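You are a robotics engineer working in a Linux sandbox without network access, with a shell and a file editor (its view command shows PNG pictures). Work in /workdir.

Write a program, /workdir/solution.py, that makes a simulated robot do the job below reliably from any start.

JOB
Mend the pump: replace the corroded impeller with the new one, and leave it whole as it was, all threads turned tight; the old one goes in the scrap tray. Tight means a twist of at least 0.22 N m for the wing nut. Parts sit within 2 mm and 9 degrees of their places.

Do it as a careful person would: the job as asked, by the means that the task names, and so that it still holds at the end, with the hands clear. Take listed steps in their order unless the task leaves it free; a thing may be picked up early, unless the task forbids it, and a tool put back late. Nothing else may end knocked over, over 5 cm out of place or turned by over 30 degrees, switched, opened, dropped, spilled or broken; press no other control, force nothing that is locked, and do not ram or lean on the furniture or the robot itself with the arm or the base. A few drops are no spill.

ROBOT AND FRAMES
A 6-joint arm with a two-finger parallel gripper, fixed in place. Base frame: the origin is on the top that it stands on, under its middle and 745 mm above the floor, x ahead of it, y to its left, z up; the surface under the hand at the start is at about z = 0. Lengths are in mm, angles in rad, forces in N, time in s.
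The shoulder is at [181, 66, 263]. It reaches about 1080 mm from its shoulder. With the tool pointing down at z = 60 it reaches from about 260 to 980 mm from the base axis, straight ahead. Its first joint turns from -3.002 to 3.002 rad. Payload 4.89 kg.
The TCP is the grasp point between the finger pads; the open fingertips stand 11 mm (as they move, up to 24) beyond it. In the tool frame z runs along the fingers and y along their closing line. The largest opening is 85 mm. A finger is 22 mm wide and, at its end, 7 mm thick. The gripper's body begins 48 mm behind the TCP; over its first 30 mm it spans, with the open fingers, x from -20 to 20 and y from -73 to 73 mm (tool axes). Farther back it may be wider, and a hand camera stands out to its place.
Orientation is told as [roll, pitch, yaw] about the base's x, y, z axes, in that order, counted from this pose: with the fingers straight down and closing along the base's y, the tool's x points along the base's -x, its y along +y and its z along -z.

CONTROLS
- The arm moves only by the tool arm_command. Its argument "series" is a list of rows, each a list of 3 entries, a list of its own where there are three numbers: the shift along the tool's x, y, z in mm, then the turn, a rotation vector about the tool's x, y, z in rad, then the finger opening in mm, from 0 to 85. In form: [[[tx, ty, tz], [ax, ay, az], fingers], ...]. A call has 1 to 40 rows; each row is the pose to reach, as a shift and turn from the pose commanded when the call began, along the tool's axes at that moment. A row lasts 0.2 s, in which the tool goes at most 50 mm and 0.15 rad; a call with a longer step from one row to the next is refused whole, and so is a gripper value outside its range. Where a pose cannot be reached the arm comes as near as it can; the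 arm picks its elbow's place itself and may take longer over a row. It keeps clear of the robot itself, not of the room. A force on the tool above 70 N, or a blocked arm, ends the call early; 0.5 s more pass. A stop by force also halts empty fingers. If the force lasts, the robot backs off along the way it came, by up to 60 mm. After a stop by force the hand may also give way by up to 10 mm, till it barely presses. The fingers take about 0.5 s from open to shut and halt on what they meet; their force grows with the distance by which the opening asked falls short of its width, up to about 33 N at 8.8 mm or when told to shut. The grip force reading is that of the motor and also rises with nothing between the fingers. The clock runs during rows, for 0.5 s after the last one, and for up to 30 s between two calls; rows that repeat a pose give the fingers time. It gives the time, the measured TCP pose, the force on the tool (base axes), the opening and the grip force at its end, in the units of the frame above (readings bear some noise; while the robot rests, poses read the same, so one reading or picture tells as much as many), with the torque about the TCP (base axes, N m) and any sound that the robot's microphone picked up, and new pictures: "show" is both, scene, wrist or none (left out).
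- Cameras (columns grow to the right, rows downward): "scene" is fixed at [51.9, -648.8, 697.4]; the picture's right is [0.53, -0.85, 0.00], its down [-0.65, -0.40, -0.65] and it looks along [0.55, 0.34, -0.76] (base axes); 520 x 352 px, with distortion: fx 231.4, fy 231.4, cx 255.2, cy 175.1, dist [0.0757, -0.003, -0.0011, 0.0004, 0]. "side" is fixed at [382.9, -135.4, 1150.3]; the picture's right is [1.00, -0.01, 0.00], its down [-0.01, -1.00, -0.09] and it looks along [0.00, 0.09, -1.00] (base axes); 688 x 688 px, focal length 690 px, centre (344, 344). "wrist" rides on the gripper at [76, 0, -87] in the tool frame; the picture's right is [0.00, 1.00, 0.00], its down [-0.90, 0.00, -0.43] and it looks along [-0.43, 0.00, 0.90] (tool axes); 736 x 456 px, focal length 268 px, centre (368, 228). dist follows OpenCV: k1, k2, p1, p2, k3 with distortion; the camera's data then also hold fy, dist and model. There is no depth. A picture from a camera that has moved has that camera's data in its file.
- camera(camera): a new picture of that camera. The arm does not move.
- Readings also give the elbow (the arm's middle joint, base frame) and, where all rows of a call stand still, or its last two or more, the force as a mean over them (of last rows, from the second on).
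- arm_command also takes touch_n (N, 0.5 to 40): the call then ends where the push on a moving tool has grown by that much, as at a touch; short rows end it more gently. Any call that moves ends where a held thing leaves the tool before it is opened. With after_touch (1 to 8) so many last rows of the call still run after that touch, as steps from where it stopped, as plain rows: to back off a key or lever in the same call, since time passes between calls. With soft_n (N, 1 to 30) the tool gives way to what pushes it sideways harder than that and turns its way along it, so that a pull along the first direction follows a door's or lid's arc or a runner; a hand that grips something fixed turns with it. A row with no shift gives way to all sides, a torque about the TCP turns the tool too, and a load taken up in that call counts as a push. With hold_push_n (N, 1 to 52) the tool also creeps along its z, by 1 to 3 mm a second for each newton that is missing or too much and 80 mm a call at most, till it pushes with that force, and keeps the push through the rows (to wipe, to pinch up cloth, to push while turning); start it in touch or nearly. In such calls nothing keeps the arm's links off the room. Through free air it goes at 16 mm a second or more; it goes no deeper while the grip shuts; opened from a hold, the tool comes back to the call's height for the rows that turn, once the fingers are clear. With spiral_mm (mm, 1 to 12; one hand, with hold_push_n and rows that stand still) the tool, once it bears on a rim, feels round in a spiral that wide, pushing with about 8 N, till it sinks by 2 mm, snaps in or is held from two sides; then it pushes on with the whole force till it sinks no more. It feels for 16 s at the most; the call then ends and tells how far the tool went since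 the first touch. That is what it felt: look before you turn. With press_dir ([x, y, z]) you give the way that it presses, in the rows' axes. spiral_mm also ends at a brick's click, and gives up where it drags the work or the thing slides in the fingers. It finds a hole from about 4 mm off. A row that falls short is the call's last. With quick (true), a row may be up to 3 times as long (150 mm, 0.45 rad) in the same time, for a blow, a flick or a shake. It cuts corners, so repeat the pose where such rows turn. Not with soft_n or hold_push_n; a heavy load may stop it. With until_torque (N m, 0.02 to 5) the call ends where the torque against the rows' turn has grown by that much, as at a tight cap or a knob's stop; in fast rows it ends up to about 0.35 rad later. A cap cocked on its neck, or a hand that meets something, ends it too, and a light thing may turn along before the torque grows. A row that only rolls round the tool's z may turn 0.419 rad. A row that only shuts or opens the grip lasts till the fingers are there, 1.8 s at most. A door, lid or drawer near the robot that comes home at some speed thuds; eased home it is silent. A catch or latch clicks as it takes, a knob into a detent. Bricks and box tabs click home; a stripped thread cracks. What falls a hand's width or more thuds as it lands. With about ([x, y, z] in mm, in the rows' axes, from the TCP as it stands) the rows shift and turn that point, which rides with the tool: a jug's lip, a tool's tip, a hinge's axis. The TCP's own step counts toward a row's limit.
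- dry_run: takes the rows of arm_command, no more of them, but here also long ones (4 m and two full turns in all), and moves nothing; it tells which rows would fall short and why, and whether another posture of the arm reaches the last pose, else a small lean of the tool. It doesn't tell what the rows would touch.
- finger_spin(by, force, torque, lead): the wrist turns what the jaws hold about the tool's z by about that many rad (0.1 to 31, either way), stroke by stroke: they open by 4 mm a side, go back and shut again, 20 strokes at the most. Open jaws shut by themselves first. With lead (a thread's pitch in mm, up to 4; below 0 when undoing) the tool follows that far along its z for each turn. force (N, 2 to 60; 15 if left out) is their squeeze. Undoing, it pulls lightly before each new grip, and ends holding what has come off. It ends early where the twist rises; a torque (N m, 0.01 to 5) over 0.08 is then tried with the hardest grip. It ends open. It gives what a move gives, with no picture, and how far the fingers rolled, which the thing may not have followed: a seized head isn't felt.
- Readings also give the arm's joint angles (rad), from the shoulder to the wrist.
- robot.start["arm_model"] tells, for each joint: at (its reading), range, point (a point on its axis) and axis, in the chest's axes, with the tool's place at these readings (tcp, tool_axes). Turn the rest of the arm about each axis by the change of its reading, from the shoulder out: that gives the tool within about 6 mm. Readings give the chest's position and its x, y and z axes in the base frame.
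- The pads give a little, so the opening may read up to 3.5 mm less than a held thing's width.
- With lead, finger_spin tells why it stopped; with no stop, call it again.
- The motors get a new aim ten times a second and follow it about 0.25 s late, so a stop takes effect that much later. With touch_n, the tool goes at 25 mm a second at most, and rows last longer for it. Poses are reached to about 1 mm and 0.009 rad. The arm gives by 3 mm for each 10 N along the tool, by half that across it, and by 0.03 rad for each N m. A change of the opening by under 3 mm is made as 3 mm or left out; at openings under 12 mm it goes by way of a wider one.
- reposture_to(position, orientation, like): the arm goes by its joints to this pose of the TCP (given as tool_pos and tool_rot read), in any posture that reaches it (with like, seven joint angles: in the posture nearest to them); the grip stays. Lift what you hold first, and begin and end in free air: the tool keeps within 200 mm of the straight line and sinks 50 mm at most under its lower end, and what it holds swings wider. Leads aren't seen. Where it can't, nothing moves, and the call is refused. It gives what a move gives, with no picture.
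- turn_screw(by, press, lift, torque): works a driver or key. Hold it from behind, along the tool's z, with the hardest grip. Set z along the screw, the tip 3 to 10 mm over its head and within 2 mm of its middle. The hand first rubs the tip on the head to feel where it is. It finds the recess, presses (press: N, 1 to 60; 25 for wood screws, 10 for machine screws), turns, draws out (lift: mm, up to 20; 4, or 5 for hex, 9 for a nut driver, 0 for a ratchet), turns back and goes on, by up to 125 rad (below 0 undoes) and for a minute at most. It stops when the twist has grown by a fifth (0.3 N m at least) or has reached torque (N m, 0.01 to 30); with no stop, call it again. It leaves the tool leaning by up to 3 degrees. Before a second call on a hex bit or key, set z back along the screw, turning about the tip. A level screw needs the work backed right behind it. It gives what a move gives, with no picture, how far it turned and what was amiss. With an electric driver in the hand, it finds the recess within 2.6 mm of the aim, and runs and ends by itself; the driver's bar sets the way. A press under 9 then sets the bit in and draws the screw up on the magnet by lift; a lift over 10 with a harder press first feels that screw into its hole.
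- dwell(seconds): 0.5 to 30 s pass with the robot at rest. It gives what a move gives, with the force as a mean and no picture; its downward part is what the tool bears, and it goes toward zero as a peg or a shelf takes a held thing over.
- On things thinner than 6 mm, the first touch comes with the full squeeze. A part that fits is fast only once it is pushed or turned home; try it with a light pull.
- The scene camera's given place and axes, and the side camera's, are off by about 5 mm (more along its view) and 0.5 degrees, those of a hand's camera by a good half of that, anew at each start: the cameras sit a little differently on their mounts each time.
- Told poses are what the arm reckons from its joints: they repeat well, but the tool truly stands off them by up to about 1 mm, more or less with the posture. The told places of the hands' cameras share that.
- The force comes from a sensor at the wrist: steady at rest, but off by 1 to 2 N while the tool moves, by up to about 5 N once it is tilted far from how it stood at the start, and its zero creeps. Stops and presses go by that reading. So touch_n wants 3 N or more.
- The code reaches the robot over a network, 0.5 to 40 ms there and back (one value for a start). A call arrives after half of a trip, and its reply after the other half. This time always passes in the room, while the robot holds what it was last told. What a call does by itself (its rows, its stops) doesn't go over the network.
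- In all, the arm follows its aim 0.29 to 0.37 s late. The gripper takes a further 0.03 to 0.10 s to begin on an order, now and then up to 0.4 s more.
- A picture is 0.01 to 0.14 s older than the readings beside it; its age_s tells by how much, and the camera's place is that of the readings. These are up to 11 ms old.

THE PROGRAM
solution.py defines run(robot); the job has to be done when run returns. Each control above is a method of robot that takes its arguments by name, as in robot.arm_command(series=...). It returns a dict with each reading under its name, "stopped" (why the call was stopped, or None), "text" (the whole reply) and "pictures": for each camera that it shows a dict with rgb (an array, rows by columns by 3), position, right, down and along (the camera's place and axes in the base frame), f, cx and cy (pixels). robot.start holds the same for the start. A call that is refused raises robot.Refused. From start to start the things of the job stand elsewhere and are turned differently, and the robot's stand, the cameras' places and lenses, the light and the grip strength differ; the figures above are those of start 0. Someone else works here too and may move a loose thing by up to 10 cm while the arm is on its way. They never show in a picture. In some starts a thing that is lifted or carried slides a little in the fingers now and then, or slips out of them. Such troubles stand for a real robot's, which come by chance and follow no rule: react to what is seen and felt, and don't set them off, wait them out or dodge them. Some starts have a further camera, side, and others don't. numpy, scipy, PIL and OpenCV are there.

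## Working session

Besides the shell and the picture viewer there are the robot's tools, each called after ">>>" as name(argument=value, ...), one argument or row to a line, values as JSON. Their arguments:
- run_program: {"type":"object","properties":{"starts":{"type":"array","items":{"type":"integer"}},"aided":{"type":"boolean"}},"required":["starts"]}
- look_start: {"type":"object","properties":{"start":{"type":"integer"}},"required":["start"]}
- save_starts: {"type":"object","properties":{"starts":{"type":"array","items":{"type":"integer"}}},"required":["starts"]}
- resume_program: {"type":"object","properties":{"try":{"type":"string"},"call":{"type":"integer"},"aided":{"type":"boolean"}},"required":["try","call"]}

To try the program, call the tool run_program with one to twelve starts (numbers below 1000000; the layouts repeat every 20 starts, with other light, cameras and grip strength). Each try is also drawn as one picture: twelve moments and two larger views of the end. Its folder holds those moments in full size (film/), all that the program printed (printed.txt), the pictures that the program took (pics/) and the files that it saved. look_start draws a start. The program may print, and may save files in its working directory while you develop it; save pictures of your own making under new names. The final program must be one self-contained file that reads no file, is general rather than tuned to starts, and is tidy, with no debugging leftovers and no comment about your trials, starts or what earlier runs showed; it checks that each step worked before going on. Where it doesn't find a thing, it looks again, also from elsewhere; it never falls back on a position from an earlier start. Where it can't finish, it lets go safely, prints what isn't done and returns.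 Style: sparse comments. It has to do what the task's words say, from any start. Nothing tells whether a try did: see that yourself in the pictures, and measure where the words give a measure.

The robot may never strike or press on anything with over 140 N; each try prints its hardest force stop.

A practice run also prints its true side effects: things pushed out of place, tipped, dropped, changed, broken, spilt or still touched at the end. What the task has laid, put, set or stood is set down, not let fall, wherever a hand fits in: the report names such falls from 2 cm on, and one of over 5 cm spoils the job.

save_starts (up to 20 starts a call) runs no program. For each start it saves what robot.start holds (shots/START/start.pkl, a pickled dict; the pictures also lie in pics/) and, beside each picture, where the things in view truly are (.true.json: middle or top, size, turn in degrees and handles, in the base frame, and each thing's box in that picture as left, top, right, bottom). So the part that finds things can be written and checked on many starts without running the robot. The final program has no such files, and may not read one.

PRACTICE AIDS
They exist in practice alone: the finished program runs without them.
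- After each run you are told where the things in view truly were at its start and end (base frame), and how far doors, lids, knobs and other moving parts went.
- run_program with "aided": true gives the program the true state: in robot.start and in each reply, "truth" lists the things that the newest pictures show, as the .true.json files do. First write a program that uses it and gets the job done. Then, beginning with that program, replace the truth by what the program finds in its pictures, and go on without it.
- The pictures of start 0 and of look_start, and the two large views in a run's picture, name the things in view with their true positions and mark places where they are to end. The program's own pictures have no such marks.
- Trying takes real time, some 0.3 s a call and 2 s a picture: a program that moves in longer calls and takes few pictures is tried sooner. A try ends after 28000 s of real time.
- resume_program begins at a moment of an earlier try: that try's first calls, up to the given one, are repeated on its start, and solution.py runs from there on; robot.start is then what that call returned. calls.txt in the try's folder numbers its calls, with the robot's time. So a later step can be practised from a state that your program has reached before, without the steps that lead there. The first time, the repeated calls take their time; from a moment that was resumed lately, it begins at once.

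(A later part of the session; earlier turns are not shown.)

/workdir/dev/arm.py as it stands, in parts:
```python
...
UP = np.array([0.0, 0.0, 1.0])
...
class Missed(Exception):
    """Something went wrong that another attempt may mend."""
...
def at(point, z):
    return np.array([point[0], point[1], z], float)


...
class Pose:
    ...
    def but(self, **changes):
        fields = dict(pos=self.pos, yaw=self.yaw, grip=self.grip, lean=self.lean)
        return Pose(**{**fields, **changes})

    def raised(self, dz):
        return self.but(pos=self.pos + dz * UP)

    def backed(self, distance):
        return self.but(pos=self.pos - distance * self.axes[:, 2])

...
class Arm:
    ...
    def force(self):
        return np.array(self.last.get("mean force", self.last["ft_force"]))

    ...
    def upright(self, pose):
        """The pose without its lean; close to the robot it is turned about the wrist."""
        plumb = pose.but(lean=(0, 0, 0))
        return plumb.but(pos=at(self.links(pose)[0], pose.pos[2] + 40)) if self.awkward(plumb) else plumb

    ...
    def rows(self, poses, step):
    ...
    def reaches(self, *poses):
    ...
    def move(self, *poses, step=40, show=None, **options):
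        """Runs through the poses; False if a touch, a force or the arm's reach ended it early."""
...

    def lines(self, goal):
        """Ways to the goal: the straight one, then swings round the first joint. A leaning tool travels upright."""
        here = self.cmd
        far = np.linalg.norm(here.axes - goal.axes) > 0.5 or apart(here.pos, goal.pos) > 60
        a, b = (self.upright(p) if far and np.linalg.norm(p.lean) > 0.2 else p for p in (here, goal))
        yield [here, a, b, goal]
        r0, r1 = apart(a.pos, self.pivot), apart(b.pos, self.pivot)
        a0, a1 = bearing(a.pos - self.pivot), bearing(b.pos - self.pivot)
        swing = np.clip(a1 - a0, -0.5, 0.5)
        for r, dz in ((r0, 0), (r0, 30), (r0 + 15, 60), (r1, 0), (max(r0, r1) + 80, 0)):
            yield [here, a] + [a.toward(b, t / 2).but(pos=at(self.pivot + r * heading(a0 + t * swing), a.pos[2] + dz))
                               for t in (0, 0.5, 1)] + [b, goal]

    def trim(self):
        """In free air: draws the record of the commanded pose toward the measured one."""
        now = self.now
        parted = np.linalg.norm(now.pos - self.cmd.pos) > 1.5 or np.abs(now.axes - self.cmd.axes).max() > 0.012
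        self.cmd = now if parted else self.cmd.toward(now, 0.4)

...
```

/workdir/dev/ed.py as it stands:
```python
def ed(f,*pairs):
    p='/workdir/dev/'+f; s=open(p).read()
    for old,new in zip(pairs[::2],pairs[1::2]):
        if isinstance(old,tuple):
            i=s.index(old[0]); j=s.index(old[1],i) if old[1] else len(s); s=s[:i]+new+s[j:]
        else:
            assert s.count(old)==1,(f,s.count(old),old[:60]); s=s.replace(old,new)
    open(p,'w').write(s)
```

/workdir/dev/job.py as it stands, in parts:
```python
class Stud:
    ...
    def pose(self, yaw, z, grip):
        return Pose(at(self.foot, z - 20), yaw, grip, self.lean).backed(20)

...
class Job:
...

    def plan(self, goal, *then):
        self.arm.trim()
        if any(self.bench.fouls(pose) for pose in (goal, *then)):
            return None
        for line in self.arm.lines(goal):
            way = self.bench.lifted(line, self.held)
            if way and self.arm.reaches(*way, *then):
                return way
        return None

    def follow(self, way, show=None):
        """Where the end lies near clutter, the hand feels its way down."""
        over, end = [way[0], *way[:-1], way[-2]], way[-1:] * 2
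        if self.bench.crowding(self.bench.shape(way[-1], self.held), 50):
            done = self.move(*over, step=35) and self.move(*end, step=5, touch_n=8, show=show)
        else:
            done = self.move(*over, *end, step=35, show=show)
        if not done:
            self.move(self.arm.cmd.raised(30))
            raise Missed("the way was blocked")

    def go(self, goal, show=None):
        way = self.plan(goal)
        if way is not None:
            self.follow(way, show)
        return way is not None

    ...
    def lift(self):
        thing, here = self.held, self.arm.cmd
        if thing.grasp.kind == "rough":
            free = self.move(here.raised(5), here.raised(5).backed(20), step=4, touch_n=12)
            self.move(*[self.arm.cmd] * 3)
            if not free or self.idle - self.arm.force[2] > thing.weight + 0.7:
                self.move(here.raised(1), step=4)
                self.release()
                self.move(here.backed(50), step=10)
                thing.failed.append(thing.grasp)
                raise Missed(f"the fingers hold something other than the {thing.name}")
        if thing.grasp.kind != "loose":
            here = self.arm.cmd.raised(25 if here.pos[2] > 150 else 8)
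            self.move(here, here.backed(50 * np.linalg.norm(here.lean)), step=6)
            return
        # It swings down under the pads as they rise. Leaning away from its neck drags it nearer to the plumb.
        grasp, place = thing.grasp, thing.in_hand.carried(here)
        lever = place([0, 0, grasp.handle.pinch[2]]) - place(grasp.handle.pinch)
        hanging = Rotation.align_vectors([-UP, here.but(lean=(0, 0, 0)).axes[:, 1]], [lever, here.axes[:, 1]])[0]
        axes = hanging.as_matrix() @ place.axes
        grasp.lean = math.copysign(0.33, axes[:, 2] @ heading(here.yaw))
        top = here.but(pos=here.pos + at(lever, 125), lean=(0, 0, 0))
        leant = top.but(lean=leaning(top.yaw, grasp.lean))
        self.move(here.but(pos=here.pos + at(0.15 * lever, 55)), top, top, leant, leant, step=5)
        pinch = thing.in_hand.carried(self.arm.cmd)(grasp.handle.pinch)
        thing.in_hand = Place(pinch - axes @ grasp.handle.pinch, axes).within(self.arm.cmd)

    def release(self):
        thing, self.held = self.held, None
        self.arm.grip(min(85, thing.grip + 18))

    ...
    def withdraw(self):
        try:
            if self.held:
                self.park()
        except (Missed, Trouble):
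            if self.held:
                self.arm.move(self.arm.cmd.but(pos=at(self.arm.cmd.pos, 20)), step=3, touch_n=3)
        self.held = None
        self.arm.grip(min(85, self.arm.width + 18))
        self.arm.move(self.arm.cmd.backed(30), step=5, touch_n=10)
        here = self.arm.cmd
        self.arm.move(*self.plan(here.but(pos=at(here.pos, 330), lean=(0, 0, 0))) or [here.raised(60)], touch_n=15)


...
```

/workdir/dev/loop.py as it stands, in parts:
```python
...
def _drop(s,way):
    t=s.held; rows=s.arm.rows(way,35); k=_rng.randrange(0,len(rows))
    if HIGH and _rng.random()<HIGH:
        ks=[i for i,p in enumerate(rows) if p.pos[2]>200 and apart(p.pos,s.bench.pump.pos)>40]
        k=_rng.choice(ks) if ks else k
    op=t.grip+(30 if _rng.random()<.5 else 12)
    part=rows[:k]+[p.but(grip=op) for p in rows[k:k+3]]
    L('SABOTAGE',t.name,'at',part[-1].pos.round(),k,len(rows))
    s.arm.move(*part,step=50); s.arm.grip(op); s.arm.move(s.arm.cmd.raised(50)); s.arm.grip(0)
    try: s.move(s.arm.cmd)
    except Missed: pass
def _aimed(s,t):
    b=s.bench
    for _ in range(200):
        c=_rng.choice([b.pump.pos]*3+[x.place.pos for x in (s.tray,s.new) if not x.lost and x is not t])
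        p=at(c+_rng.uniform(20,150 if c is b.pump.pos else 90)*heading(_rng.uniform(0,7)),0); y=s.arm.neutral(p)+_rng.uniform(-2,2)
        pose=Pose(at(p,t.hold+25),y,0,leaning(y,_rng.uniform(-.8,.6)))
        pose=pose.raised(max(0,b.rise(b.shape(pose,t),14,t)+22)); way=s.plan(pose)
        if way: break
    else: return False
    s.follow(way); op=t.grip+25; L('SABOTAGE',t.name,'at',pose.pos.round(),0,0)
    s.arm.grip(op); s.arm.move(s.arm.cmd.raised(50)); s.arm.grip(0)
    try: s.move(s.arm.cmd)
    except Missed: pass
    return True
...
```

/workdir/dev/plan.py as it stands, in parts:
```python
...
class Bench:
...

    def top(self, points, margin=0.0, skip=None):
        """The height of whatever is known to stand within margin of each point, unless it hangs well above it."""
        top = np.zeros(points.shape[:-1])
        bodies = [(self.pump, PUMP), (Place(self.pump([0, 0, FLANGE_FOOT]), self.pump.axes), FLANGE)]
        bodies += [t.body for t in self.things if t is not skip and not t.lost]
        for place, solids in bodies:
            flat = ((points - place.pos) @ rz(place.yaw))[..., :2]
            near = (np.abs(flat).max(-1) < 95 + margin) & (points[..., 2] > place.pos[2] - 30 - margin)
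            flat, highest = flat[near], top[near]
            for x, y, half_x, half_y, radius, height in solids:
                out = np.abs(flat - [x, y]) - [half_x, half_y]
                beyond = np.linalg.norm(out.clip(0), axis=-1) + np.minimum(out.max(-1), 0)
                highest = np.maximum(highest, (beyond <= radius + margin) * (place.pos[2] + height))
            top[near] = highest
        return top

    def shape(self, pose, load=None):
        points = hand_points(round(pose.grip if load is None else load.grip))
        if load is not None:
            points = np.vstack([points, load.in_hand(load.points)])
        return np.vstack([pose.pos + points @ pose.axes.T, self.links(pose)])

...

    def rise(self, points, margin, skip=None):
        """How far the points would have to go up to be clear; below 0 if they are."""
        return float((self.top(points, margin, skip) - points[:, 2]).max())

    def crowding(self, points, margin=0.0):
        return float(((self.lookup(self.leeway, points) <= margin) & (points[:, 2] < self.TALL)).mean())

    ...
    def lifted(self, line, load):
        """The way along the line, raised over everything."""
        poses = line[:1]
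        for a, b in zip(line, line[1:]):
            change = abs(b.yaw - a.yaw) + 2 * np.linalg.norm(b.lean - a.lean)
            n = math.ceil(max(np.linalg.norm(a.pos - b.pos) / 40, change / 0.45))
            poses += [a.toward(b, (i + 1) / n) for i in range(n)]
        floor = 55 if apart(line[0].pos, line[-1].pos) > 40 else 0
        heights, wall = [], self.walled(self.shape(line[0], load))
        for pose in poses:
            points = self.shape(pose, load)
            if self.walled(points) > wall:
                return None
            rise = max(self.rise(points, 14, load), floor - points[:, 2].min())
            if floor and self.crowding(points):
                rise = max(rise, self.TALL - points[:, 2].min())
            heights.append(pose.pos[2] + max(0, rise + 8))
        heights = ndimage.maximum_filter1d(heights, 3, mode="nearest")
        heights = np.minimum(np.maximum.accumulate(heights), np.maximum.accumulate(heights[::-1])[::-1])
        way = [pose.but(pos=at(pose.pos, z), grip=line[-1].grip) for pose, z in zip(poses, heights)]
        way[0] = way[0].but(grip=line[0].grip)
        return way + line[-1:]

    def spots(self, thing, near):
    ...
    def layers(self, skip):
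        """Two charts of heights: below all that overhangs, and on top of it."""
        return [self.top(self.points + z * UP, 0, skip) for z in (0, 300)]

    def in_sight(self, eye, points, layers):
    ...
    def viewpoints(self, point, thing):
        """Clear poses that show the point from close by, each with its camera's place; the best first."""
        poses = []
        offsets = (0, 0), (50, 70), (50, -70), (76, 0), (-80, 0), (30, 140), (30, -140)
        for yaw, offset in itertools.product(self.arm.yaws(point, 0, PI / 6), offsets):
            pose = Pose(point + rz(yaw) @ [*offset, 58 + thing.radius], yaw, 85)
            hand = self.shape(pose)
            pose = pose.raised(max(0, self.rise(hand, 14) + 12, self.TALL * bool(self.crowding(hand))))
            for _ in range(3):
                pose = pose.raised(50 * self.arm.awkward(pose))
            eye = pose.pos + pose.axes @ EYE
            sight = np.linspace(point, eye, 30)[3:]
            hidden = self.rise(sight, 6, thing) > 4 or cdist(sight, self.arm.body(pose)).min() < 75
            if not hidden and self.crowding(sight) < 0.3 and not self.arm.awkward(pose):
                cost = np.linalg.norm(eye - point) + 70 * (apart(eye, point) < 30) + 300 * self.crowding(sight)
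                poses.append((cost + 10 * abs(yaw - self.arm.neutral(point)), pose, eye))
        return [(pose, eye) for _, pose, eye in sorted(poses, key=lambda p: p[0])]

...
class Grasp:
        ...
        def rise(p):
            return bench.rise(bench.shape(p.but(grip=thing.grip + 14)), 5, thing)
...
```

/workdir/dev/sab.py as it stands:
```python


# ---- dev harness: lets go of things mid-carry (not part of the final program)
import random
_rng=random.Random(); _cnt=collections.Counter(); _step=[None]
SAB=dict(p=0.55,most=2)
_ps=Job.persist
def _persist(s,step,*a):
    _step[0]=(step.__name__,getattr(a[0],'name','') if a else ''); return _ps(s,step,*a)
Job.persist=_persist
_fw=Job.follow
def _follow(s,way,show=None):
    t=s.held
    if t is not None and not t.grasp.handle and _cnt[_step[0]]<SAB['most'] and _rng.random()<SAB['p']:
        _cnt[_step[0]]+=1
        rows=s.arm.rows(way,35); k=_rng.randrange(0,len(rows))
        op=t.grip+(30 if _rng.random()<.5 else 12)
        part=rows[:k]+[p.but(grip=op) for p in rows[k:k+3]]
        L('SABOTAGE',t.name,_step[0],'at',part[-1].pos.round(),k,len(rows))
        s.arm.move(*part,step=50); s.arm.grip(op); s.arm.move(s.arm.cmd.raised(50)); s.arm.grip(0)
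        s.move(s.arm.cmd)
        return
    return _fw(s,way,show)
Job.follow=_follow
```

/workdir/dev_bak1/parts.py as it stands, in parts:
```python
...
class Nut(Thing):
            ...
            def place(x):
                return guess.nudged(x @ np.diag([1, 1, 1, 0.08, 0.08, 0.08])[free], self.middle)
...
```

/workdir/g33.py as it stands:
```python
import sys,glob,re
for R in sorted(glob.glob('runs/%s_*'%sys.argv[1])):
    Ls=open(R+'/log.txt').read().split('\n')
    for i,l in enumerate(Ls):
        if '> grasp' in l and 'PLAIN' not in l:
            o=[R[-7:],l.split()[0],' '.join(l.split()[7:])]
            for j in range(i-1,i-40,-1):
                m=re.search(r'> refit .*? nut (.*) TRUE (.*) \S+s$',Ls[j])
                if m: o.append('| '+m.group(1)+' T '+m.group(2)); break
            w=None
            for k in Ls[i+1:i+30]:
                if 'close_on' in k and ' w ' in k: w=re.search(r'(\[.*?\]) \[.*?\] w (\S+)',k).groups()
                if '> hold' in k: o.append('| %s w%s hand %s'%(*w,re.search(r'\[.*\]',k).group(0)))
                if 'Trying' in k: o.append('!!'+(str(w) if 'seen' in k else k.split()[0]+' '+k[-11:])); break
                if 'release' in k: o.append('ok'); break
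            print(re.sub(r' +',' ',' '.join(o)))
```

```bash
cd /workdir; ls; cat dev/debug.py; cat lg.sh; python3 g33.py 032 | head -90
```

```text
build.sh
dev
dev_bak1
dev_bak2
dev_bak3
g33.py
lg.sh
mont.py
pics
runs
shots
sm.py
solution.py
start0
v


# ---- dev logging (not part of the final program)
import json, sys, time, traceback, pickle
from PIL import Image
_log=open('log.txt','w'); _k=[0]; _J=[None]; _n=[0]
def L(*a): print('%6.1f #%d'%(_J[0].arm.last['time_s'] if _J[0] else 0,_n[0]),*a,file=_log,flush=True)
def _who(skip=('move','grip','settle','follow','go','view','persist','<lambda>','call','<listcomp>','<genexpr>','w','_who','_follow','_persist','_close_on','look','reaches','plan')):
    return '/'.join([f.name for f in traceback.extract_stack() if f.name not in skip][-2:])
def P(p): return None if p is None else '%s y%.1f t%.0f'%(np.round(p.pos,1).tolist(),math.degrees(p.yaw),math.degrees(p.tilt))
class Spy:
    def __init__(s,r): s.r=r; s.start=r.start; s.Refused=r.Refused
    def __getattr__(s,name):
        def call(**k):
            _n[0]+=1
            try: rep=getattr(s.r,name)(**k)
            except s.r.Refused as e: L('REFUSED',name,str(e)[:200]); raise
            if name=='dry_run':
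                if 'would fall short' in rep: L('   dry',_who(),rep['would fall short'][:90])
                return rep
            tag=''
            if 'wrist' in (rep.get('pictures') or {}):
                p=rep['pictures']['wrist']; tag='d%03d_%s'%(_k[0],_who().split('/')[-1]); _k[0]+=1
                Image.fromarray(p['rgb']).save(tag+'.png',compress_level=1)
                d={a:(v.tolist() if hasattr(v,'tolist') else v) for a,v in p.items() if a!='rgb'}
                d.update(tool_pos=rep['tool_pos'],tool_rot=rep['tool_rot'],width=rep['width'],truth=json.dumps(rep.get('truth',[])))
                json.dump(d,open(tag+'.json','w'))
            L(_who(),len(k.get('series',[])),{a:v for a,v in k.items() if a not in('series','show')} or '',rep['tool_pos'],np.round(rep['tool_rot'],2).tolist(),'w',rep['width'],'F',rep.get('mean force',rep['ft_force']),'Tz',rep['torque'][2],(rep['stopped'] or '')[:70],rep.get('heard',''),'SHORT' if any(a.startswith('out of reach') for a in rep) else '',tag)
            return rep
        return call
def _truth(thing,place):
    nm={'cover':'pump cover','scrap tray':'scrap tray inside'}.get(thing.name,'wing nut' if 'nut' in thing.name else thing.name)
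    T=[o for o in _J[0].arm.last.get('truth',[]) if o['name']==nm]
    if not T or place is None: return ''
    o=min(T,key=lambda o:apart(o.get('centre',o.get('top')),place.pos)); q=np.array(o.get('centre',o.get('top')),float)
    if nm=='pump cover' and o['tilt']<20: q=q+rz(math.radians(o['yaw']))@[0,15,0]
    return 'TRUE %s y%s t%s'%(q.round(1).tolist(),o['yaw'],o.get('tilt'))
def _wrap(cls,name,fmt):
    f=getattr(cls,name)
    def w(*a,**k):
        t=time.process_time(); r=f(*a,**k); L('  >',name,fmt(a,r),'%.1fs'%(time.process_time()-t)); return r
    setattr(cls,name,w)
_fo=fit_outline
def fit_outline(*a,**k):
    r=_fo(*a,**k); L('  > outline',np.round(r[0],3).tolist(),'share %.2f'%r[1]); return r
_wrap(Part,'match',lambda a,r:'%s %.2f'%(P(r[0]),r[1]))
for _c,_m in ((Part,'examine'),(Cover,'examine'),(Nut,'refit'),(Round,'refit'),(Tray,'refit')):
    _wrap(_c,_m,lambda a,r:'%s %s %s'%(a[0].name,P(r),_truth(a[0],r or (a[2] if isinstance(a[2],Place) else Place(a[2],np.eye(3))))))
_wrap(Bench,'candidates',lambda a,r:'%s %s'%(a[1].name,np.round(r).tolist()))
_wrap(Bench,'spots',lambda a,r:'%s %s'%(a[1].name,np.round(r)[:3].tolist()))
_wrap(Job,'hold',lambda a,r:'%s in hand %s'%(a[1].name,a[1].in_hand.pos.round(1)))
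_wrap(Job,'gauge',lambda a,r:'%s in hand %s'%(a[1].name,a[1].in_hand.pos.round(1)))
_wrap(Job,'find_stroke',lambda a,r:'%.2f %.2f %.2f lean %s'%(a[1].least,a[1].low,a[1].high,a[1].lean.round(3)))
_co=Job.close_on
def _close_on(s,thing,g):
    L('  > grasp',thing.name,g.kind.upper(),'low' if g.low else '','w',g.width,'yaw %.2f lean %s'%(g.pose.yaw,g.pose.lean.round(2))); return _co(s,thing,g)
Job.close_on=_close_on
_lc=Job.look_closely; _ex=[0]
def _look_closely(s,point,thing,n):
    vs=_lc(s,point,thing,n)
    if len(vs)>1:
        b=s.bench; _ex[0]+=1
        pickle.dump(dict(name=thing.name,point=point,tags=['d%03d'%i for i in range(_k[0]-len(vs),_k[0])],t=s.arm.last['time_s'],
            things=[(t.name,None if t.lost else (t.place.pos,t.place.axes)) for t in s.things]),open('ex%03d.pkl'%_ex[0],'wb'))
    return vs
Job.look_closely=_look_closely
_sv=Job.survey
def _survey(s):
    _sv(s); pickle.dump(dict(tint=s.tint,mount=s.mount,c=s.bench.pump.pos,yaw=s.bench.pump.yaw),open('cal.pkl','wb'))
    b=s.bench; Image.fromarray((np.dstack([b.clutter,b.bare&(b.top(b.points)==0),b.table])*200).astype(np.uint8)).save('chart.png')
    L('  > pump',P(b.pump),_truth(s.cover,s.cover.place))
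Job.survey=_survey
_in=Job.__init__
def _init(s,r): _in(s,r); _J[0]=s
Job.__init__=_init
_print=print
def print(*a,**k):
    if 'file' in k: return _print(*a,**k)
    _print('%.0f'%_J[0].arm.last['time_s'],*a); L('PRINT',*a)
_run=run
def run(robot):
    try: _run(Spy(robot))
    except Exception: L(traceback.format_exc()); _print(traceback.format_exc()[-700:])
#!/bin/sh
# lg.sh RUN t0 t1 [all]
if [ -n "$4" ]; then awk -v a=$2 -v b=$3 '$1>=a && $1<=b' runs/$1/log.txt | grep -v " dry " | cut -c1-${W:-200}
else awk -v a=$2 -v b=$3 '$1>=a && $1<=b' runs/$1/log.txt | grep -E " > |PRINT|SABOT|stopped|SHORT|REFUSED" | grep -v -E "> outline" | cut -c1-${W:-190}; fi
_start1 235.7 FIRM w 15 yaw -2.45 lean [ 0.56 -0.67 0. ] | [697.7, -227.7, 22.1] y154.0 t179 T [698.0, -227.0, 11.0] y56.0 t180 | [685.7, -237.7, 29.0] w14.0 hand [ 4.8 0. 16.4] ok
_start1 486.4 ROUGH low w 29.148030699875616 yaw 0.33 lean [-0.34 1.02 0. ] | [429.3, -139.6, 10.9] y44.2 t113 T [421.0, -132.0, 6.0] y45.0 t115 | [437.9, -124.9, 21.7] w13.1 hand [ -3.5 -11.1 16.4] ok
_start1 529.3 FIRM low w 33 yaw -3.05 lean [-0.02 0.26 0. ] | [542.6, -79.2, 10.9] y-86.1 t113 T [554.0, -78.0, 7.0] y-75.0 t90 | [560.6, -77.0, 26.3] w6.5 hand [-13.5 0.5 19.5] !!536.0 slipped out
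_start1 649.5 FIRM low w 33 yaw -2.15 lean [0. 0. 0.] | [396.4, -352.8, 7.4] y164.3 t88 T [403.0, -344.0, 7.0] y146.0 t90 | [404.1, -341.1, 23.6] w33.7 hand [-14.1 -0. 16.1] ok
_start1 768.5 ROUGH w 34.22314260060599 yaw -1.90 lean [0. 0. 0.] | [326.4, -200.0, 172.0] y153.2 t0 T [326.0, -200.0, 181.0] y154.0 t0 | [326.4, -199.9, 204.7] w34.0 hand [-0.1 0.1 32.7] ok
_start1 879.4 FIRM low w 33 yaw 0.05 lean [0. 0. 0.] | [401.3, -34.2, 7.5] y109.9 t89 T [391.0, -34.0, 7.0] y-87.0 t90 | [387.2, -34.4, 23.8] w33.1 hand [-14. -0. 16.4] ok
start12 246.8 FIRM w 33 yaw -1.43 lean [0.78 0.11 0. ] | [210.1, -224.6, 0.0] y8.0 t0 T [210.0, -225.0, 11.0] y8.0 t0 | [212.0, -238.2, 27.3] w33.6 hand [-9.6 0. 29. ] ok
start13 249.8 FIRM low w 15 yaw 1.37 lean [ 0.26 -0.05 0. ] | [232.1, -615.8, 0.0] y61.1 t0 T [234.0, -614.0, 11.0] y-120.0 t0 | [231.5, -620.9, 27.3] w14.1 hand [ 2.3 0. 27.7] ok
start13 352.3 FIRM low w 15 yaw -4.36 lean [0.24 0.09 0. ] | [230.8, -613.5, 0.0] y110.4 t0 T [232.0, -612.0, 11.0] y111.0 t0 | [232.6, -617.6, 27.0] w14.7 hand [ 2.5 0. 27.3] ok
start13 444.1 FIRM low w 15 yaw -4.42 lean [0.25 0.08 0. ] | [237.1, -619.9, 0.0] y72.4 t0 T [238.0, -618.0, 11.0] y-108.0 t0 | [238.5, -624.8, 27.1] w14.1 hand [ 2.1 -0. 27.5] ok
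start13 541.6 FIRM low w 33 yaw -1.26 lean [0.08 0.03 0. ] | [365.2, -613.7, 11.6] y-1.9 t90 T [363.0, -602.0, 11.0] y16.0 t90 | [361.1, -601.6, 28.8] w33.6 hand [-14.3 -0. 16. ] !!554.4 slipped out
start13 602.3 FIRM low w 33 yaw -0.37 lean [0. 0. 0.] | [318.4, -724.4, 7.4] y52.8 t86 T [310.0, -720.0, 7.0] y71.0 t90 | [305.2, -719.9, 24.1] w33.6 hand [-14. 0. 16.6] ok
start13 730.1 FIRM low w 15 yaw -1.02 lean [0.22 0.14 0. ] | [73.5, -381.9, 0.0] y121.6 t0 T [74.0, -381.0, 11.0] y121.0 t0 | [76.6, -385.9, 26.9] w14.7 hand [-2.1 -0. 27.3]
start13 821.5 FIRM low w 15 yaw 1.04 lean [ 0.23 -0.13 0. ] | [189.5, -616.6, 0.0] y59.7 t0 T [191.0, -615.0, 11.0] y60.0 t0 | [187.2, -620.7, 27.1] w14.7 hand [ 2.4 0. 27.4] ok
start13 934.6 ROUGH w 20.97641987425818 yaw -1.86 lean [0. 0. 0.] | [252.0, -741.7, 22.1] y-77.8 t178 T [253.0, -740.0, 11.0] y104.0 t180 | [252.1, -741.9, 31.5] w13.5 hand [ 0.1 -0.1 9.4] ok
start13 999.1 ROUGH w 15.019173555790672 yaw -1.55 lean [0. 0. 0.] | [251.6, -740.6, 22.1] y-105.4 t178 T [253.0, -740.0, 11.0] y94.0 t180 | [251.7, -740.9, 31.2] w14.7 hand [ 0.2 -0.1 9.1] ok
start13 1053.9 FIRM low w 33 yaw 0.21 lean [0. 0. 0.] | [286.5, -740.1, 7.5] y84.2 t90 T [277.0, -741.0, 7.0] y102.0 t90 | [272.7, -742.9, 24.4] w33.3 hand [-14.1 0. 17. ] ok
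start15 243.2 FIRM low w 15 yaw 0.18 lean [-0.1 0.51 0. ] | [338.7, -591.6, 0.0] y156.2 t0 T [339.0, -591.0, 11.0] y-24.0 t0 | [348.5, -590.8, 27.1] w14.0 hand [-5. 0. 28.4] ok
start15 363.7 ROUGH low w 33.14379399212828 yaw 0.02 lean [0. 0. 0.] | [297.5, -647.3, 12.1] y105.9 t90 T [309.0, -648.0, 11.0] y83.0 t90 | [302.2, -649.7, 27.9] w32.4 hand [ 4.7 2.4 15.8] ok
start15 474.4 ROUGH w 30.014876811029872 yaw -2.84 lean [0. 0. 0.] | [303.0, -668.2, 11.8] y33.1 t90 T [295.0, -661.0, 11.0] y-126.0 t90 | [291.3, -660.6, 30.3] w30.0 hand [ 8.9 10.7 18.6] ok
start15 503.9 FIRM low w 33 yaw 1.01 lean [0. 0. 0.] | [448.3, -629.0, 7.7] y128.1 t90 T [443.0, -638.0, 7.0] y-33.0 t90 | [440.6, -640.2, 24.6] w14.0 hand [-13.5 -0.6 16.9] ok
start15 579.6 FIRM low w 33 yaw -1.09 lean [0. 0. 0.] | [448.0, -674.5, 7.5] y44.6 t88 T [454.0, -684.0, 7.0] y-153.0 t90 | [453.7, -686.5, 23.4] w33.5 hand [13.2 0. 16. ] ok
start15 614.1 FIRM w 33 yaw -2.15 lean [ 0.15 -0.09 0. ] | [455.3, -696.6, 5.1] y-28.4 t43 T [451.0, -701.0, 6.0] y145.0 t115 | [446.9, -704.9, 31.2] w22.0 hand [ 6.9 2.6 27.7] ok
start15 639.7 FIRM w 33 yaw -1.39 lean [0.17 0.03 0. ] | [444.3, -689.8, 5.1] y15.2 t43 T [445.0, -697.0, 7.0] y-168.0 t90 | [444.1, -702.0, 30.4] w22.4 hand [ 7.4 2.4 27. ] ok
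start15 664.1 FIRM w 33 yaw -1.45 lean [0.17 0.02 0. ] | [444.7, -687.3, 5.1] y11.6 t43 T [445.0, -694.0, 7.0] y-170.0 t90 | [444.0, -699.8, 30.4] w14.0 hand [ 7.7 2.2 27. ] ok
start15 695.1 FIRM w 33 yaw -2.31 lean [ 0.13 -0.12 0. ] | [449.1, -683.5, 5.1] y-37.8 t43 T [444.0, -687.0, 7.0] y142.0 t90 !!('[438.6, -692.1, 35.9]', '0.0')
start15 755.9 FIRM low w 33 yaw 0.68 lean [0. 0. 0.] | [452.6, -678.7, 7.4] y111.8 t89 T [446.0, -685.0, 7.0] y128.0 t90 | [441.6, -688.6, 23.5] w33.5 hand [-14.7 0. 16.1] ok
start15 925.9 FIRM low w 15 yaw -2.75 lean [-0.1 0.24 0. ] | [257.6, -430.9, 16.0] y56.8 t0 T [259.0, -430.0, 29.0] y57.0 t0 | [262.2, -428.8, 44.8] w14.4 hand [ 2.6 0. 29.1] ok
start16 307.7 FIRM low w 33 yaw -1.69 lean [ 0.95 -0.12 0. ] | [157.4, -541.9, 7.6] y153.9 t91 T [156.0, -552.0, 7.0] y172.0 t90 | [153.7, -567.2, 23.6] w33.3 hand [ 1.6 0. 30.1] ok
start16 646.0 ROUGH w 26.130362858012187 yaw -1.87 lean [0. 0. 0.] | [178.8, -424.2, 176.6] y-10.4 t42 T [172.0, -421.0, 183.0] y-5.0 t43 | [173.0, -421.0, 211.0] w10.9 hand [-1.4 6.5 34.4] ok
start16 720.8 FIRM low w 33 yaw 0.94 lean [ 0.07 -0.05 0. ] | [374.8, -572.4, 7.4] y125.6 t88 T [369.0, -581.0, 7.0] y-36.0 t90 | [366.0, -584.7, 24.5] w33.3 hand [-13.7 0. 18.3] ok
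start16 828.6 FIRM low w 33 yaw -3.13 lean [0. 0. 0.] | [349.7, -681.1, 7.5] y107.8 t89 T [361.0, -681.0, 7.0] y-88.0 t90 | [363.6, -681.0, 23.9] w33.3 hand [-14. 0. 16.4] ok
start17 264.7 ROUGH w 32.535799142448134 yaw -2.48 lean [0. 0. 0.] | [318.9, -260.5, 172.0] y152.7 t0 T [319.0, -261.0, 181.0] y-30.0 t0 | [320.9, -258.4, 202.4] w13.9 hand [-3.2 0.4 30.4] ok
start17 376.9 FIRM low w 33 yaw 0.38 lean [-0.03 0.08 0. ] | [475.1, -168.9, 7.4] y95.1 t87 T [466.0, -173.0, 7.0] y112.0 t90 | [463.4, -174.1, 24.2] w33.6 hand [-14.2 0. 15.6] ok
start18 304.7 FIRM w 15 yaw -0.99 lean [0.07 0.05 0. ] | [410.3, -252.0, 163.2] y86.3 t26 T [413.0, -254.0, 178.0] y-97.0 t26 | [413.3, -255.7, 189.3] w14.4 hand [ 2.6 -0. 26.5] ok
start18 682.5 FIRM low w 15 yaw 1.63 lean [0.26 0.02 0. ] | [431.9, -314.5, 0.0] y93.4 t0 T [431.0, -314.0, 11.0] y-87.0 t0 | [432.8, -319.8, 27.0] w15.1 hand [ 1.7 0. 27.5] ok
start18 781.5 FIRM low w 15 yaw 0.22 lean [ 0.06 -0.25 0. ] | [267.7, -250.2, 0.0] y29.6 t0 T [268.0, -251.0, 11.0] y-149.0 t0 | [263.3, -251.3, 26.8] w14.0 hand [ 2.5 -0. 27.1] !!792.5 was blocked
start18 968.1 ROUGH w 17.683736872508806 yaw -1.87 lean [ 1.03 -0.32 0. ] | [418.1, -302.1, 10.7] y31.3 t112 T [423.0, -311.0, 6.0] y-148.0 t115 | [413.8, -328.1, 24.5] w12.1 hand [ 0.2 -3.4 29.5] ok
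start18 1002.3 FIRM low w 33 yaw -3.36 lean [0.06 0.25 0. ] | [474.9, -470.8, 10.7] y76.1 t112 T [485.0, -474.0, 7.0] y-113.0 t90 | [492.5, -474.5, 27.3] w14.4 hand [-13.1 0.3 20.6] ok
start18 1079.3 FIRM low w 33 yaw -3.83 lean [0. 0. 0.] | [523.6, -493.9, 7.4] y32.3 t89 T [531.0, -502.0, 7.0] y50.0 t90 | [535.0, -502.5, 24.1] w33.7 hand [-14.3 0. 16.6] ok
_start3 257.0 ROUGH low w 32.976165311649716 yaw -3.69 lean [0.28 0.46 0. ] | [332.3, -386.1, 22.4] y-42.8 t178 T [332.0, -385.0, 11.0] y53.0 t180 | [339.3, -390.8, 30.9] w32.4 hand [-2.9 -0.3 11.6] ok
_start3 295.7 FIRM w 15 yaw -0.74 lean [0.7 0.77 0. ] | [332.3, -386.1, 22.4] y-42.8 t178 T [332.0, -385.0, 11.0] y53.0 t180 | [371.8, -542.9, 26.1] w14.4 hand [ 5.2 -0. 16.7] ok
_start3 333.5 FIRM w 15 yaw -2.71 lean [-0.04 0.08 0. ] | [391.7, -579.1, 11.1] y65.0 t73 T [394.0, -576.0, 11.0] y23.0 t0 | [398.6, -574.9, 33.8] w4.0 hand [-5.9 0.9 23.3] ok
_start3 510.1 FIRM low w 15 yaw -1.87 lean [0. 0. 0.] | [522.9, -479.7, 4.0] y107.1 t0 T [524.0, -479.0, 15.0] y107.0 t0 | [522.9, -480.1, 27.8] w14.0 hand [ 0.3 -0. 23.8] ok
_start3 600.9 FIRM w 15 yaw -1.77 lean [ 0.94 -0.19 0. ] | [394.4, -572.5, 22.5] y-120.7 t178 T [395.0, -571.0, 11.0] y-67.0 t180 | [390.8, -588.9, 27.6] w14.4 hand [ 5.4 -0. 16.7] ok
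_start3 907.5 ROUGH w 34.468678549954625 yaw 0.00 lean [0.22 0. 0. ] | None T [134.0, -292.0, 6.0] y-108.0 t115 | [129.0, -300.4, 33.8] w10.4 hand [ 4.5 4.3 19.9] !!919.3 slipped out
_start5 560.5 FIRM low w 33 yaw -2.76 lean [ 0.03 -0.08 0. ] | [285.2, -464.0, 7.5] y95.1 t89 T [296.0, -459.0, 7.0] y112.0 t90 | [297.0, -459.4, 31.0] w20.8 hand [-14.6 0. 22.4] ok
_start5 633.9 FIRM low w 33 yaw -1.91 lean [0. 0. 0.] | [501.0, -590.3, 7.5] y-1.9 t90 T [506.0, -579.0, 7.0] y160.0 t90 | [505.0, -576.6, 23.6] w33.1 hand [-14.3 -0. 16.1] ok
_start5 745.1 ROUGH w 33.6348548530631 yaw -2.80 lean [-0.18 0.51 0. ] | [490.0, -327.4, 16.0] y126.8 t0 T [494.0, -326.0, 29.0] y126.0 t0 | [500.1, -323.7, 45.4] w33.1 hand [ 5.8 0.2 30.8] !!760.2 was blocked
_start6 251.5 ROUGH low w 28.98565441365364 yaw 0.32 lean [-0.17 0.51 0. ] | [430.6, -234.5, 10.6] y133.2 t111 T [423.0, -241.0, 6.0] y-48.0 t115 !!('[441.2, -238.1, 32.2]', '0.0')
_start6 313.7 FIRM low w 33 yaw 1.13 lean [ 0.71 -0.34 0. ] | [422.3, -241.8, 7.5] y136.0 t91 T [418.0, -251.0, 7.0] y-29.0 t90 | [411.7, -262.8, 26.5] w14.1 hand [-3.2 -0.5 30. ] ok
_start6 351.4 FIRM low w 33 yaw -0.04 lean [0. 0. 0.] | [381.3, -412.0, 7.5] y68.9 t91 T [370.0, -412.0, 7.0] y-105.0 t90 | [366.6, -411.1, 24.0] w34.0 hand [-14.7 0. 16.6] ok
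_start6 742.5 FIRM w 33 yaw -0.72 lean [0.34 0.39 0. ] | [361.6, 30.0, 0.0] y49.0 t0 T [362.0, 30.0, 11.0] y49.0 t0 | [368.4, 23.7, 30.9] w33.6 hand [-7.3 -0. 31.4] ok
_start6 826.4 FIRM low w 33 yaw -0.60 lean [0. 0. 0.] | [494.5, -71.3, 7.5] y73.4 t89 T [485.0, -65.0, 7.0] y56.0 t90 | [482.9, -63.3, 23.8] w33.6 hand [-14.2 0. 16.3] ok
_start6 917.1 FIRM low w 33 yaw -2.30 lean [0. 0. 0.] | [604.7, -115.7, 11.2] y139.7 t114 T [611.0, -109.0, 6.0] y139.0 t115 | [612.7, -106.3, 24.2] w34.0 hand [-12.3 0. 13.1] ok
_start6 986.0 FIRM low w 33 yaw -0.09 lean [0. 0. 0.] | [582.9, -129.0, 7.5] y101.3 t89 T [572.0, -128.0, 7.0] y-95.0 t90 | [568.8, -127.0, 23.9] w33.6 hand [-14.2 -0. 16.5] ok
_start7 246.4 FIRM low w 33 yaw -0.59 lean [0. 0. 0.] | [661.4, -506.5, 11.5] y36.5 t90 T [652.0, -500.0, 11.0] y55.0 t90 | [650.0, -498.3, 28.0] w33.6 hand [-13.9 -0. 16.5] ok
_start7 355.8 FIRM w 33 yaw -2.12 lean [-0.22 0.14 0. ] | [413.9, -294.6, 16.0] y148.7 t0 T [414.0, -293.0, 29.0] y-32.0 t0 | [416.7, -290.3, 48.7] w33.6 hand [ 3.5 0. 32.9] ok
_start7 476.8 ROUGH low w 30.512820989002392 yaw -3.71 lean [0.29 0.45 0. ] | [464.4, -437.8, 7.5] y87.0 t89 T [453.0, -440.0, 7.0] y102.0 t90 | [459.9, -447.2, 26.5] w30.1 hand [ 8.6 -10.4 17. ] ok
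_start7 516.9 FIRM low w 33 yaw -2.30 lean [0. 0. 0.] | [480.9, -627.5, 7.5] y-59.1 t89 T [488.0, -619.0, 7.0] y-42.0 t90 | [490.3, -616.8, 23.9] w33.6 hand [-14.2 0. 16.5] ok
_start7 614.8 FIRM low w 33 yaw -0.25 lean [0. 0. 0.] | [279.7, -218.5, 7.5] y93.4 t89 T [269.0, -215.0, 7.0] y-104.0 t90 | [265.9, -214.7, 23.9] w33.6 hand [-14.2 -0. 16.5] ok
_start7 720.7 FIRM w 15 yaw -0.35 lean [-0.09 -0.25 0. ] | [328.8, -316.9, 171.3] y114.6 t48 T [322.0, -315.0, 177.0] y106.0 t44 | [319.0, -313.5, 196.1] w14.1 hand [-3.6 0. 26.6] ok
_start7 893.1 FIRM w 15 yaw 0.07 lean [-0.07 0.95 0. ] | [542.0, -411.6, 22.1] y-143.0 t179 T [542.0, -411.0, 11.0] y-12.0 t180 | [558.3, -410.2, 27.2] w14.1 hand [ 5.3 -0. 16.3] ok
_start9 423.9 FIRM w 15 yaw -0.50 lean [0. 0. 0.] | [372.7, -165.3, 0.0] y134.2 t0 T [372.0, -165.0, 11.0] y-45.0 t0 | [372.9, -165.6, 27.0] w13.9 hand [ 0.4 -0. 27. ] ok
_start9 606.0 ROUGH w 6.123189733220726 yaw -3.18 lean [0.02 0.54 0. ] | [397.9, -347.1, 16.0] y11.3 t0 T [400.0, -348.0, 29.0] y-166.0 t0 | [422.2, -346.9, 49.6] w4.1 hand [-3.7 1.2 41.3] ok
_start9 1044.0 FIRM w 33 yaw -3.29 lean [0. 0. 0.] | [462.2, -393.8, 10.0] y81.7 t0 T [461.0, -394.0, 18.0] y-97.0 t0 | [462.4, -393.9, 43.5] w34.0 hand [-0.2 -0. 33.5] ok
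```

```bash
cd /workdir; cp -r dev dev_bak4; cd dev; cat > /tmp/e1.py <<'EOF'
from ed import ed
ed('plan.py',
'''    def top(self, points, margin=0.0, skip=None):
        """The height of whatever is known to stand within margin of each point, unless it hangs well above it."""
''','''    def top(self, points, margin=0.0, skip=None, under=False):
        """The height of whatever is known to stand within margin of each point; under allows for overhangs."""
''',
'''            near = (np.abs(flat).max(-1) < 95 + margin) & (points[..., 2] > place.pos[2] - 30 - margin)
''','''            near = np.abs(flat).max(-1) < 95 + margin
            if under:
                near &= points[..., 2] > place.pos[2] - 30 - margin
''',
'''    def rise(self, points, margin, skip=None):
        """How far the points would have to go up to be clear; below 0 if they are."""
        return float((self.top(points, margin, skip) - points[:, 2]).max())
''','''    def rise(self, points, margin, skip=None, under=True):
        """How far the points would have to go up to be clear; below 0 if they are."""
        return float((self.top(points, margin, skip, under) - points[:, 2]).max())

    def way_out(self, pose, load=None):
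        """Poses that back along the fingers till nothing stands over the hand."""
        way = [pose]
        while len(way) < 10 and pose.lean.any() and self.rise(self.shape(way[-1], load), 6, load, False) > 0:
            way.append(way[-1].backed(15))
        return way
''',
'''            rise = max(self.rise(points, 14, load), floor - points[:, 2].min())
''','''            rise = max(self.rise(points, 14, load, False), floor - points[:, 2].min())
''',
'''        return [self.top(self.points + z * UP, 0, skip) for z in (0, 300)]
''','''        return [self.top(self.points, 0, skip, under) for under in (True, False)]
''',
'''            pose = pose.raised(max(0, self.rise(hand, 14) + 12, self.TALL * bool(self.crowding(hand))))
''','''            pose = pose.raised(max(0, self.rise(hand, 14, None, False) + 12, self.TALL * bool(self.crowding(hand))))
''')
ed('arm.py',
'''    def lines(self, goal):
        """Ways to the goal: the straight one, then swings round the first joint. A leaning tool travels upright."""
        here = self.cmd
''','''    def lines(self, here, goal):
        """Ways to the goal: the straight one, then swings round the first joint. A leaning tool travels upright."""
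''')
ed('job.py',
'''        for line in self.arm.lines(goal):
            way = self.bench.lifted(line, self.held)
            if way and self.arm.reaches(*way, *then):
                return way
        return None
''','''        out, back_in = (self.bench.way_out(pose, self.held) for pose in (self.arm.cmd, goal))
        if any(self.bench.rise(self.bench.shape(pose, self.held), 2, self.held) > 0 for pose in back_in[1:]):
            return None
        for line in self.arm.lines(out[-1], back_in[-1]):
            way = self.bench.lifted(line, self.held)
            way = way and out[1:][-1:] + way + back_in[:-1][:1]
            if way and self.arm.reaches(*way, *then):
                return way
        return None
''',
'''            if not free or self.idle - self.arm.force[2] > thing.weight + 0.7:
                self.move(here.raised(1), step=4)
                self.release()
                self.move(here.backed(50), step=10)
''','''            if not free or self.idle - self.arm.force[2] > thing.weight + 1.6:
                self.move(here.raised(1), step=4)
                self.release()
                self.move(self.arm.cmd.backed(50), step=10)
''')
ed('loop.py','b.rise(b.shape(pose,t),14,t)','b.rise(b.shape(pose,t),14,t,False)')
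EOF
python3 /tmp/e1.py 2>&1 || (cp /tmp/e1.py . && python3 e1.py); grep -n "rise(" *.py | grep -v -E "^(t[0-9]+|g[0-9]|e[0-9])" | cut -c1-170
```

```text
Traceback (most recent call last):
  File "/tmp/e1.py", line 1, in <module>
    from ed import ed
ModuleNotFoundError: No module named 'ed'
job.py:62:        if any(self.bench.rise(self.bench.shape(pose, self.held), 2, self.held) > 0 for pose in back_in[1:]):
loop.py:23:        pose=pose.raised(max(0,b.rise(b.shape(pose,t),14,t,False)+22)); way=s.plan(pose)
parts.py:169:            unsupported = max(bench.rise(points, -4, self), -bench.rise(points, 4, self))
parts.py:174:            return Place(place.pos + np.clip(bench.rise(place(self.points), -4, self), -20, 20) * UP, place.axes)
parts.py:190:        sunk = bench.rise(place(self.points), -2, self)
plan.py:76:        return self.rise(links, 0) > 8 or self.walled(links) > 0
plan.py:82:    def rise(self, points, margin, skip=None, under=True):
plan.py:89:        while len(way) < 10 and pose.lean.any() and self.rise(self.shape(way[-1], load), 6, load, False) > 0:
plan.py:99:        return (sum(0.3 * (self.rise(upper, margin, skip) > 0) for margin in (6, 10, 18, 30))
plan.py:115:            rise = max(self.rise(points, 14, load, False), floor - points[:, 2].min())
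plan.py:170:            pose = pose.raised(max(0, self.rise(hand, 14, None, False) + 12, self.TALL * bool(self.crowding(hand))))
plan.py:175:            hidden = self.rise(sight, 6, thing) > 4 or cdist(sight, self.arm.body(pose)).min() < 75
plan.py:240:    return 0.7 + max(bench.rise(bench.shape(pose), margin, thing),
plan.py:241:                     bench.rise(bench.shape(pose.but(grip=width)), margin / 3, thing))
plan.py:303:        if bench.rise(bench.shape(aim.backed(35)), 0, thing) < 10:
plan.py:336:        room = sum(bench.rise(body + way[-1], margin, thing) < 3 for margin in (8, 16, 30))
plan.py:340:            if snag < 0.15 and all(bench.rise(bench.shape(p), 2, thing) < 0 for p in (pose, pose.toward(end, 0.5), end)):
plan.py:381:        def rise(p):
plan.py:382:            return bench.rise(bench.shape(p.but(grip=thing.grip + 14)), 5, thing)
plan.py:383:        hand, short = bench.shape(pose, thing), max(rise(pose), 0)
plan.py:386:        roll = list(itertools.takewhile(lambda p: rise(p) < -1, roll))
```

```bash
cd /workdir/dev; cp ../dev_bak4/e1.py e1.py; cat > /tmp/x.py <<'EOF'
import sys; sys.path.insert(0,'/workdir/dev')
from ed import ed
ed('plan.py',
'''        way = [pose]
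        while len(way) < 10 and pose.lean.any() and self.rise(self.shape(way[-1], load), 6, load, False) > 0:
            way.append(way[-1].backed(15))
        return way
''','''        way = [pose]
        while len(way) < 10 and self.rise(self.shape(way[-1], load), 6, load, False) > 0:
            way.append(way[-1].backed(15))
        return way[1:] if np.linalg.norm(pose.lean) > 0.1 else []
''',
'''        return way + line[-1:]
''','''        return way
''')
ed('job.py',
('''    def plan(self, goal, *then):''','''    def go(self, goal, show=None):'''),
'''    def plan(self, goal, *then):
        """A clear way to the goal as (poses up and across, poses down), or None. Corners are repeated."""
        self.arm.trim()
        bench, here, load = self.bench, self.arm.cmd, self.held
        out, entry = bench.way_out(here, load), bench.way_out(goal, load)
        if any(map(bench.fouls, (goal, *then))) or any(bench.rise(bench.shape(p, load), 2, load) > 0 for p in entry):
            return None
        for line in self.arm.lines([here, *out][-1], [goal, *entry][-1]):
            way = bench.lifted(line, load)
            if way and self.arm.reaches(*out[-1:], *way, *entry[-1:], goal, *then):
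                return out[-1:] * 2 + way[:1] + way + way[-1:], entry[-1:] * 2 + [goal] * 2
        return None

    def follow(self, way, show=None):
        """Where the end lies near clutter, the hand feels its way down."""
        across, down = way
        if self.bench.crowding(self.bench.shape(down[-1], self.held), 50):
            done = self.move(*across, step=35) and self.move(*down, step=5, touch_n=8, show=show)
        else:
            done = self.move(*across, *down, step=35, show=show)
        if not done:
            self.move(self.arm.cmd.raised(30))
            raise Missed("the way was blocked")

    def go(self, goal, show=None):''',
'''        self.arm.move(*self.plan(here.but(pos=at(here.pos, 330), lean=(0, 0, 0))) or [here.raised(60)], touch_n=15)
''','''        across, down = self.plan(here.but(pos=at(here.pos, 330), lean=(0, 0, 0))) or ([], [here.raised(60)])
        self.arm.move(*across, *down, touch_n=15)
''')
ed('loop.py','rows=s.arm.rows(way,35)','rows=s.arm.rows(way[0]+way[1],35)')
ed('sab.py','rows=s.arm.rows(way,35)','rows=s.arm.rows(way[0]+way[1],35)')
EOF
cat ed.py; python3 /tmp/x.py; sed -n 55,92p job.py
```

```text
def ed(f,*pairs):
    p='/workdir/dev/'+f; s=open(p).read()
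    for old,new in zip(pairs[::2],pairs[1::2]):
        if isinstance(old,tuple):
            i=s.index(old[0]); j=s.index(old[1],i) if old[1] else len(s); s=s[:i]+new+s[j:]
        else:
            assert s.count(old)==1,(f,s.count(old),old[:60]); s=s.replace(old,new)
    open(p,'w').write(s)
        return done

    def plan(self, goal, *then):
        """A clear way to the goal as (poses up and across, poses down), or None. Corners are repeated."""
        self.arm.trim()
        bench, here, load = self.bench, self.arm.cmd, self.held
        out, entry = bench.way_out(here, load), bench.way_out(goal, load)
        if any(map(bench.fouls, (goal, *then))) or any(bench.rise(bench.shape(p, load), 2, load) > 0 for p in entry):
            return None
        for line in self.arm.lines([here, *out][-1], [goal, *entry][-1]):
            way = bench.lifted(line, load)
            if way and self.arm.reaches(*out[-1:], *way, *entry[-1:], goal, *then):
                return out[-1:] * 2 + way[:1] + way + way[-1:], entry[-1:] * 2 + [goal] * 2
        return None

    def follow(self, way, show=None):
        """Where the end lies near clutter, the hand feels its way down."""
        across, down = way
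        if self.bench.crowding(self.bench.shape(down[-1], self.held), 50):
            done = self.move(*across, step=35) and self.move(*down, step=5, touch_n=8, show=show)
        else:
            done = self.move(*across, *down, step=35, show=show)
        if not done:
            self.move(self.arm.cmd.raised(30))
            raise Missed("the way was blocked")

    def go(self, goal, show=None):    def go(self, goal, show=None):
        way = self.plan(goal)
        if way is not None:
            self.follow(way, show)
        return way is not None

    def view(self):
        if "wrist" not in (self.arm.last.get("pictures") or {}):
            self.move(self.arm.cmd, show="wrist")
        hand = self.arm.now.but(grip=self.arm.width)
        return View(self.arm.last["pictures"]["wrist"], self.tint, self.mount, hand, self.arm.body(hand))
```

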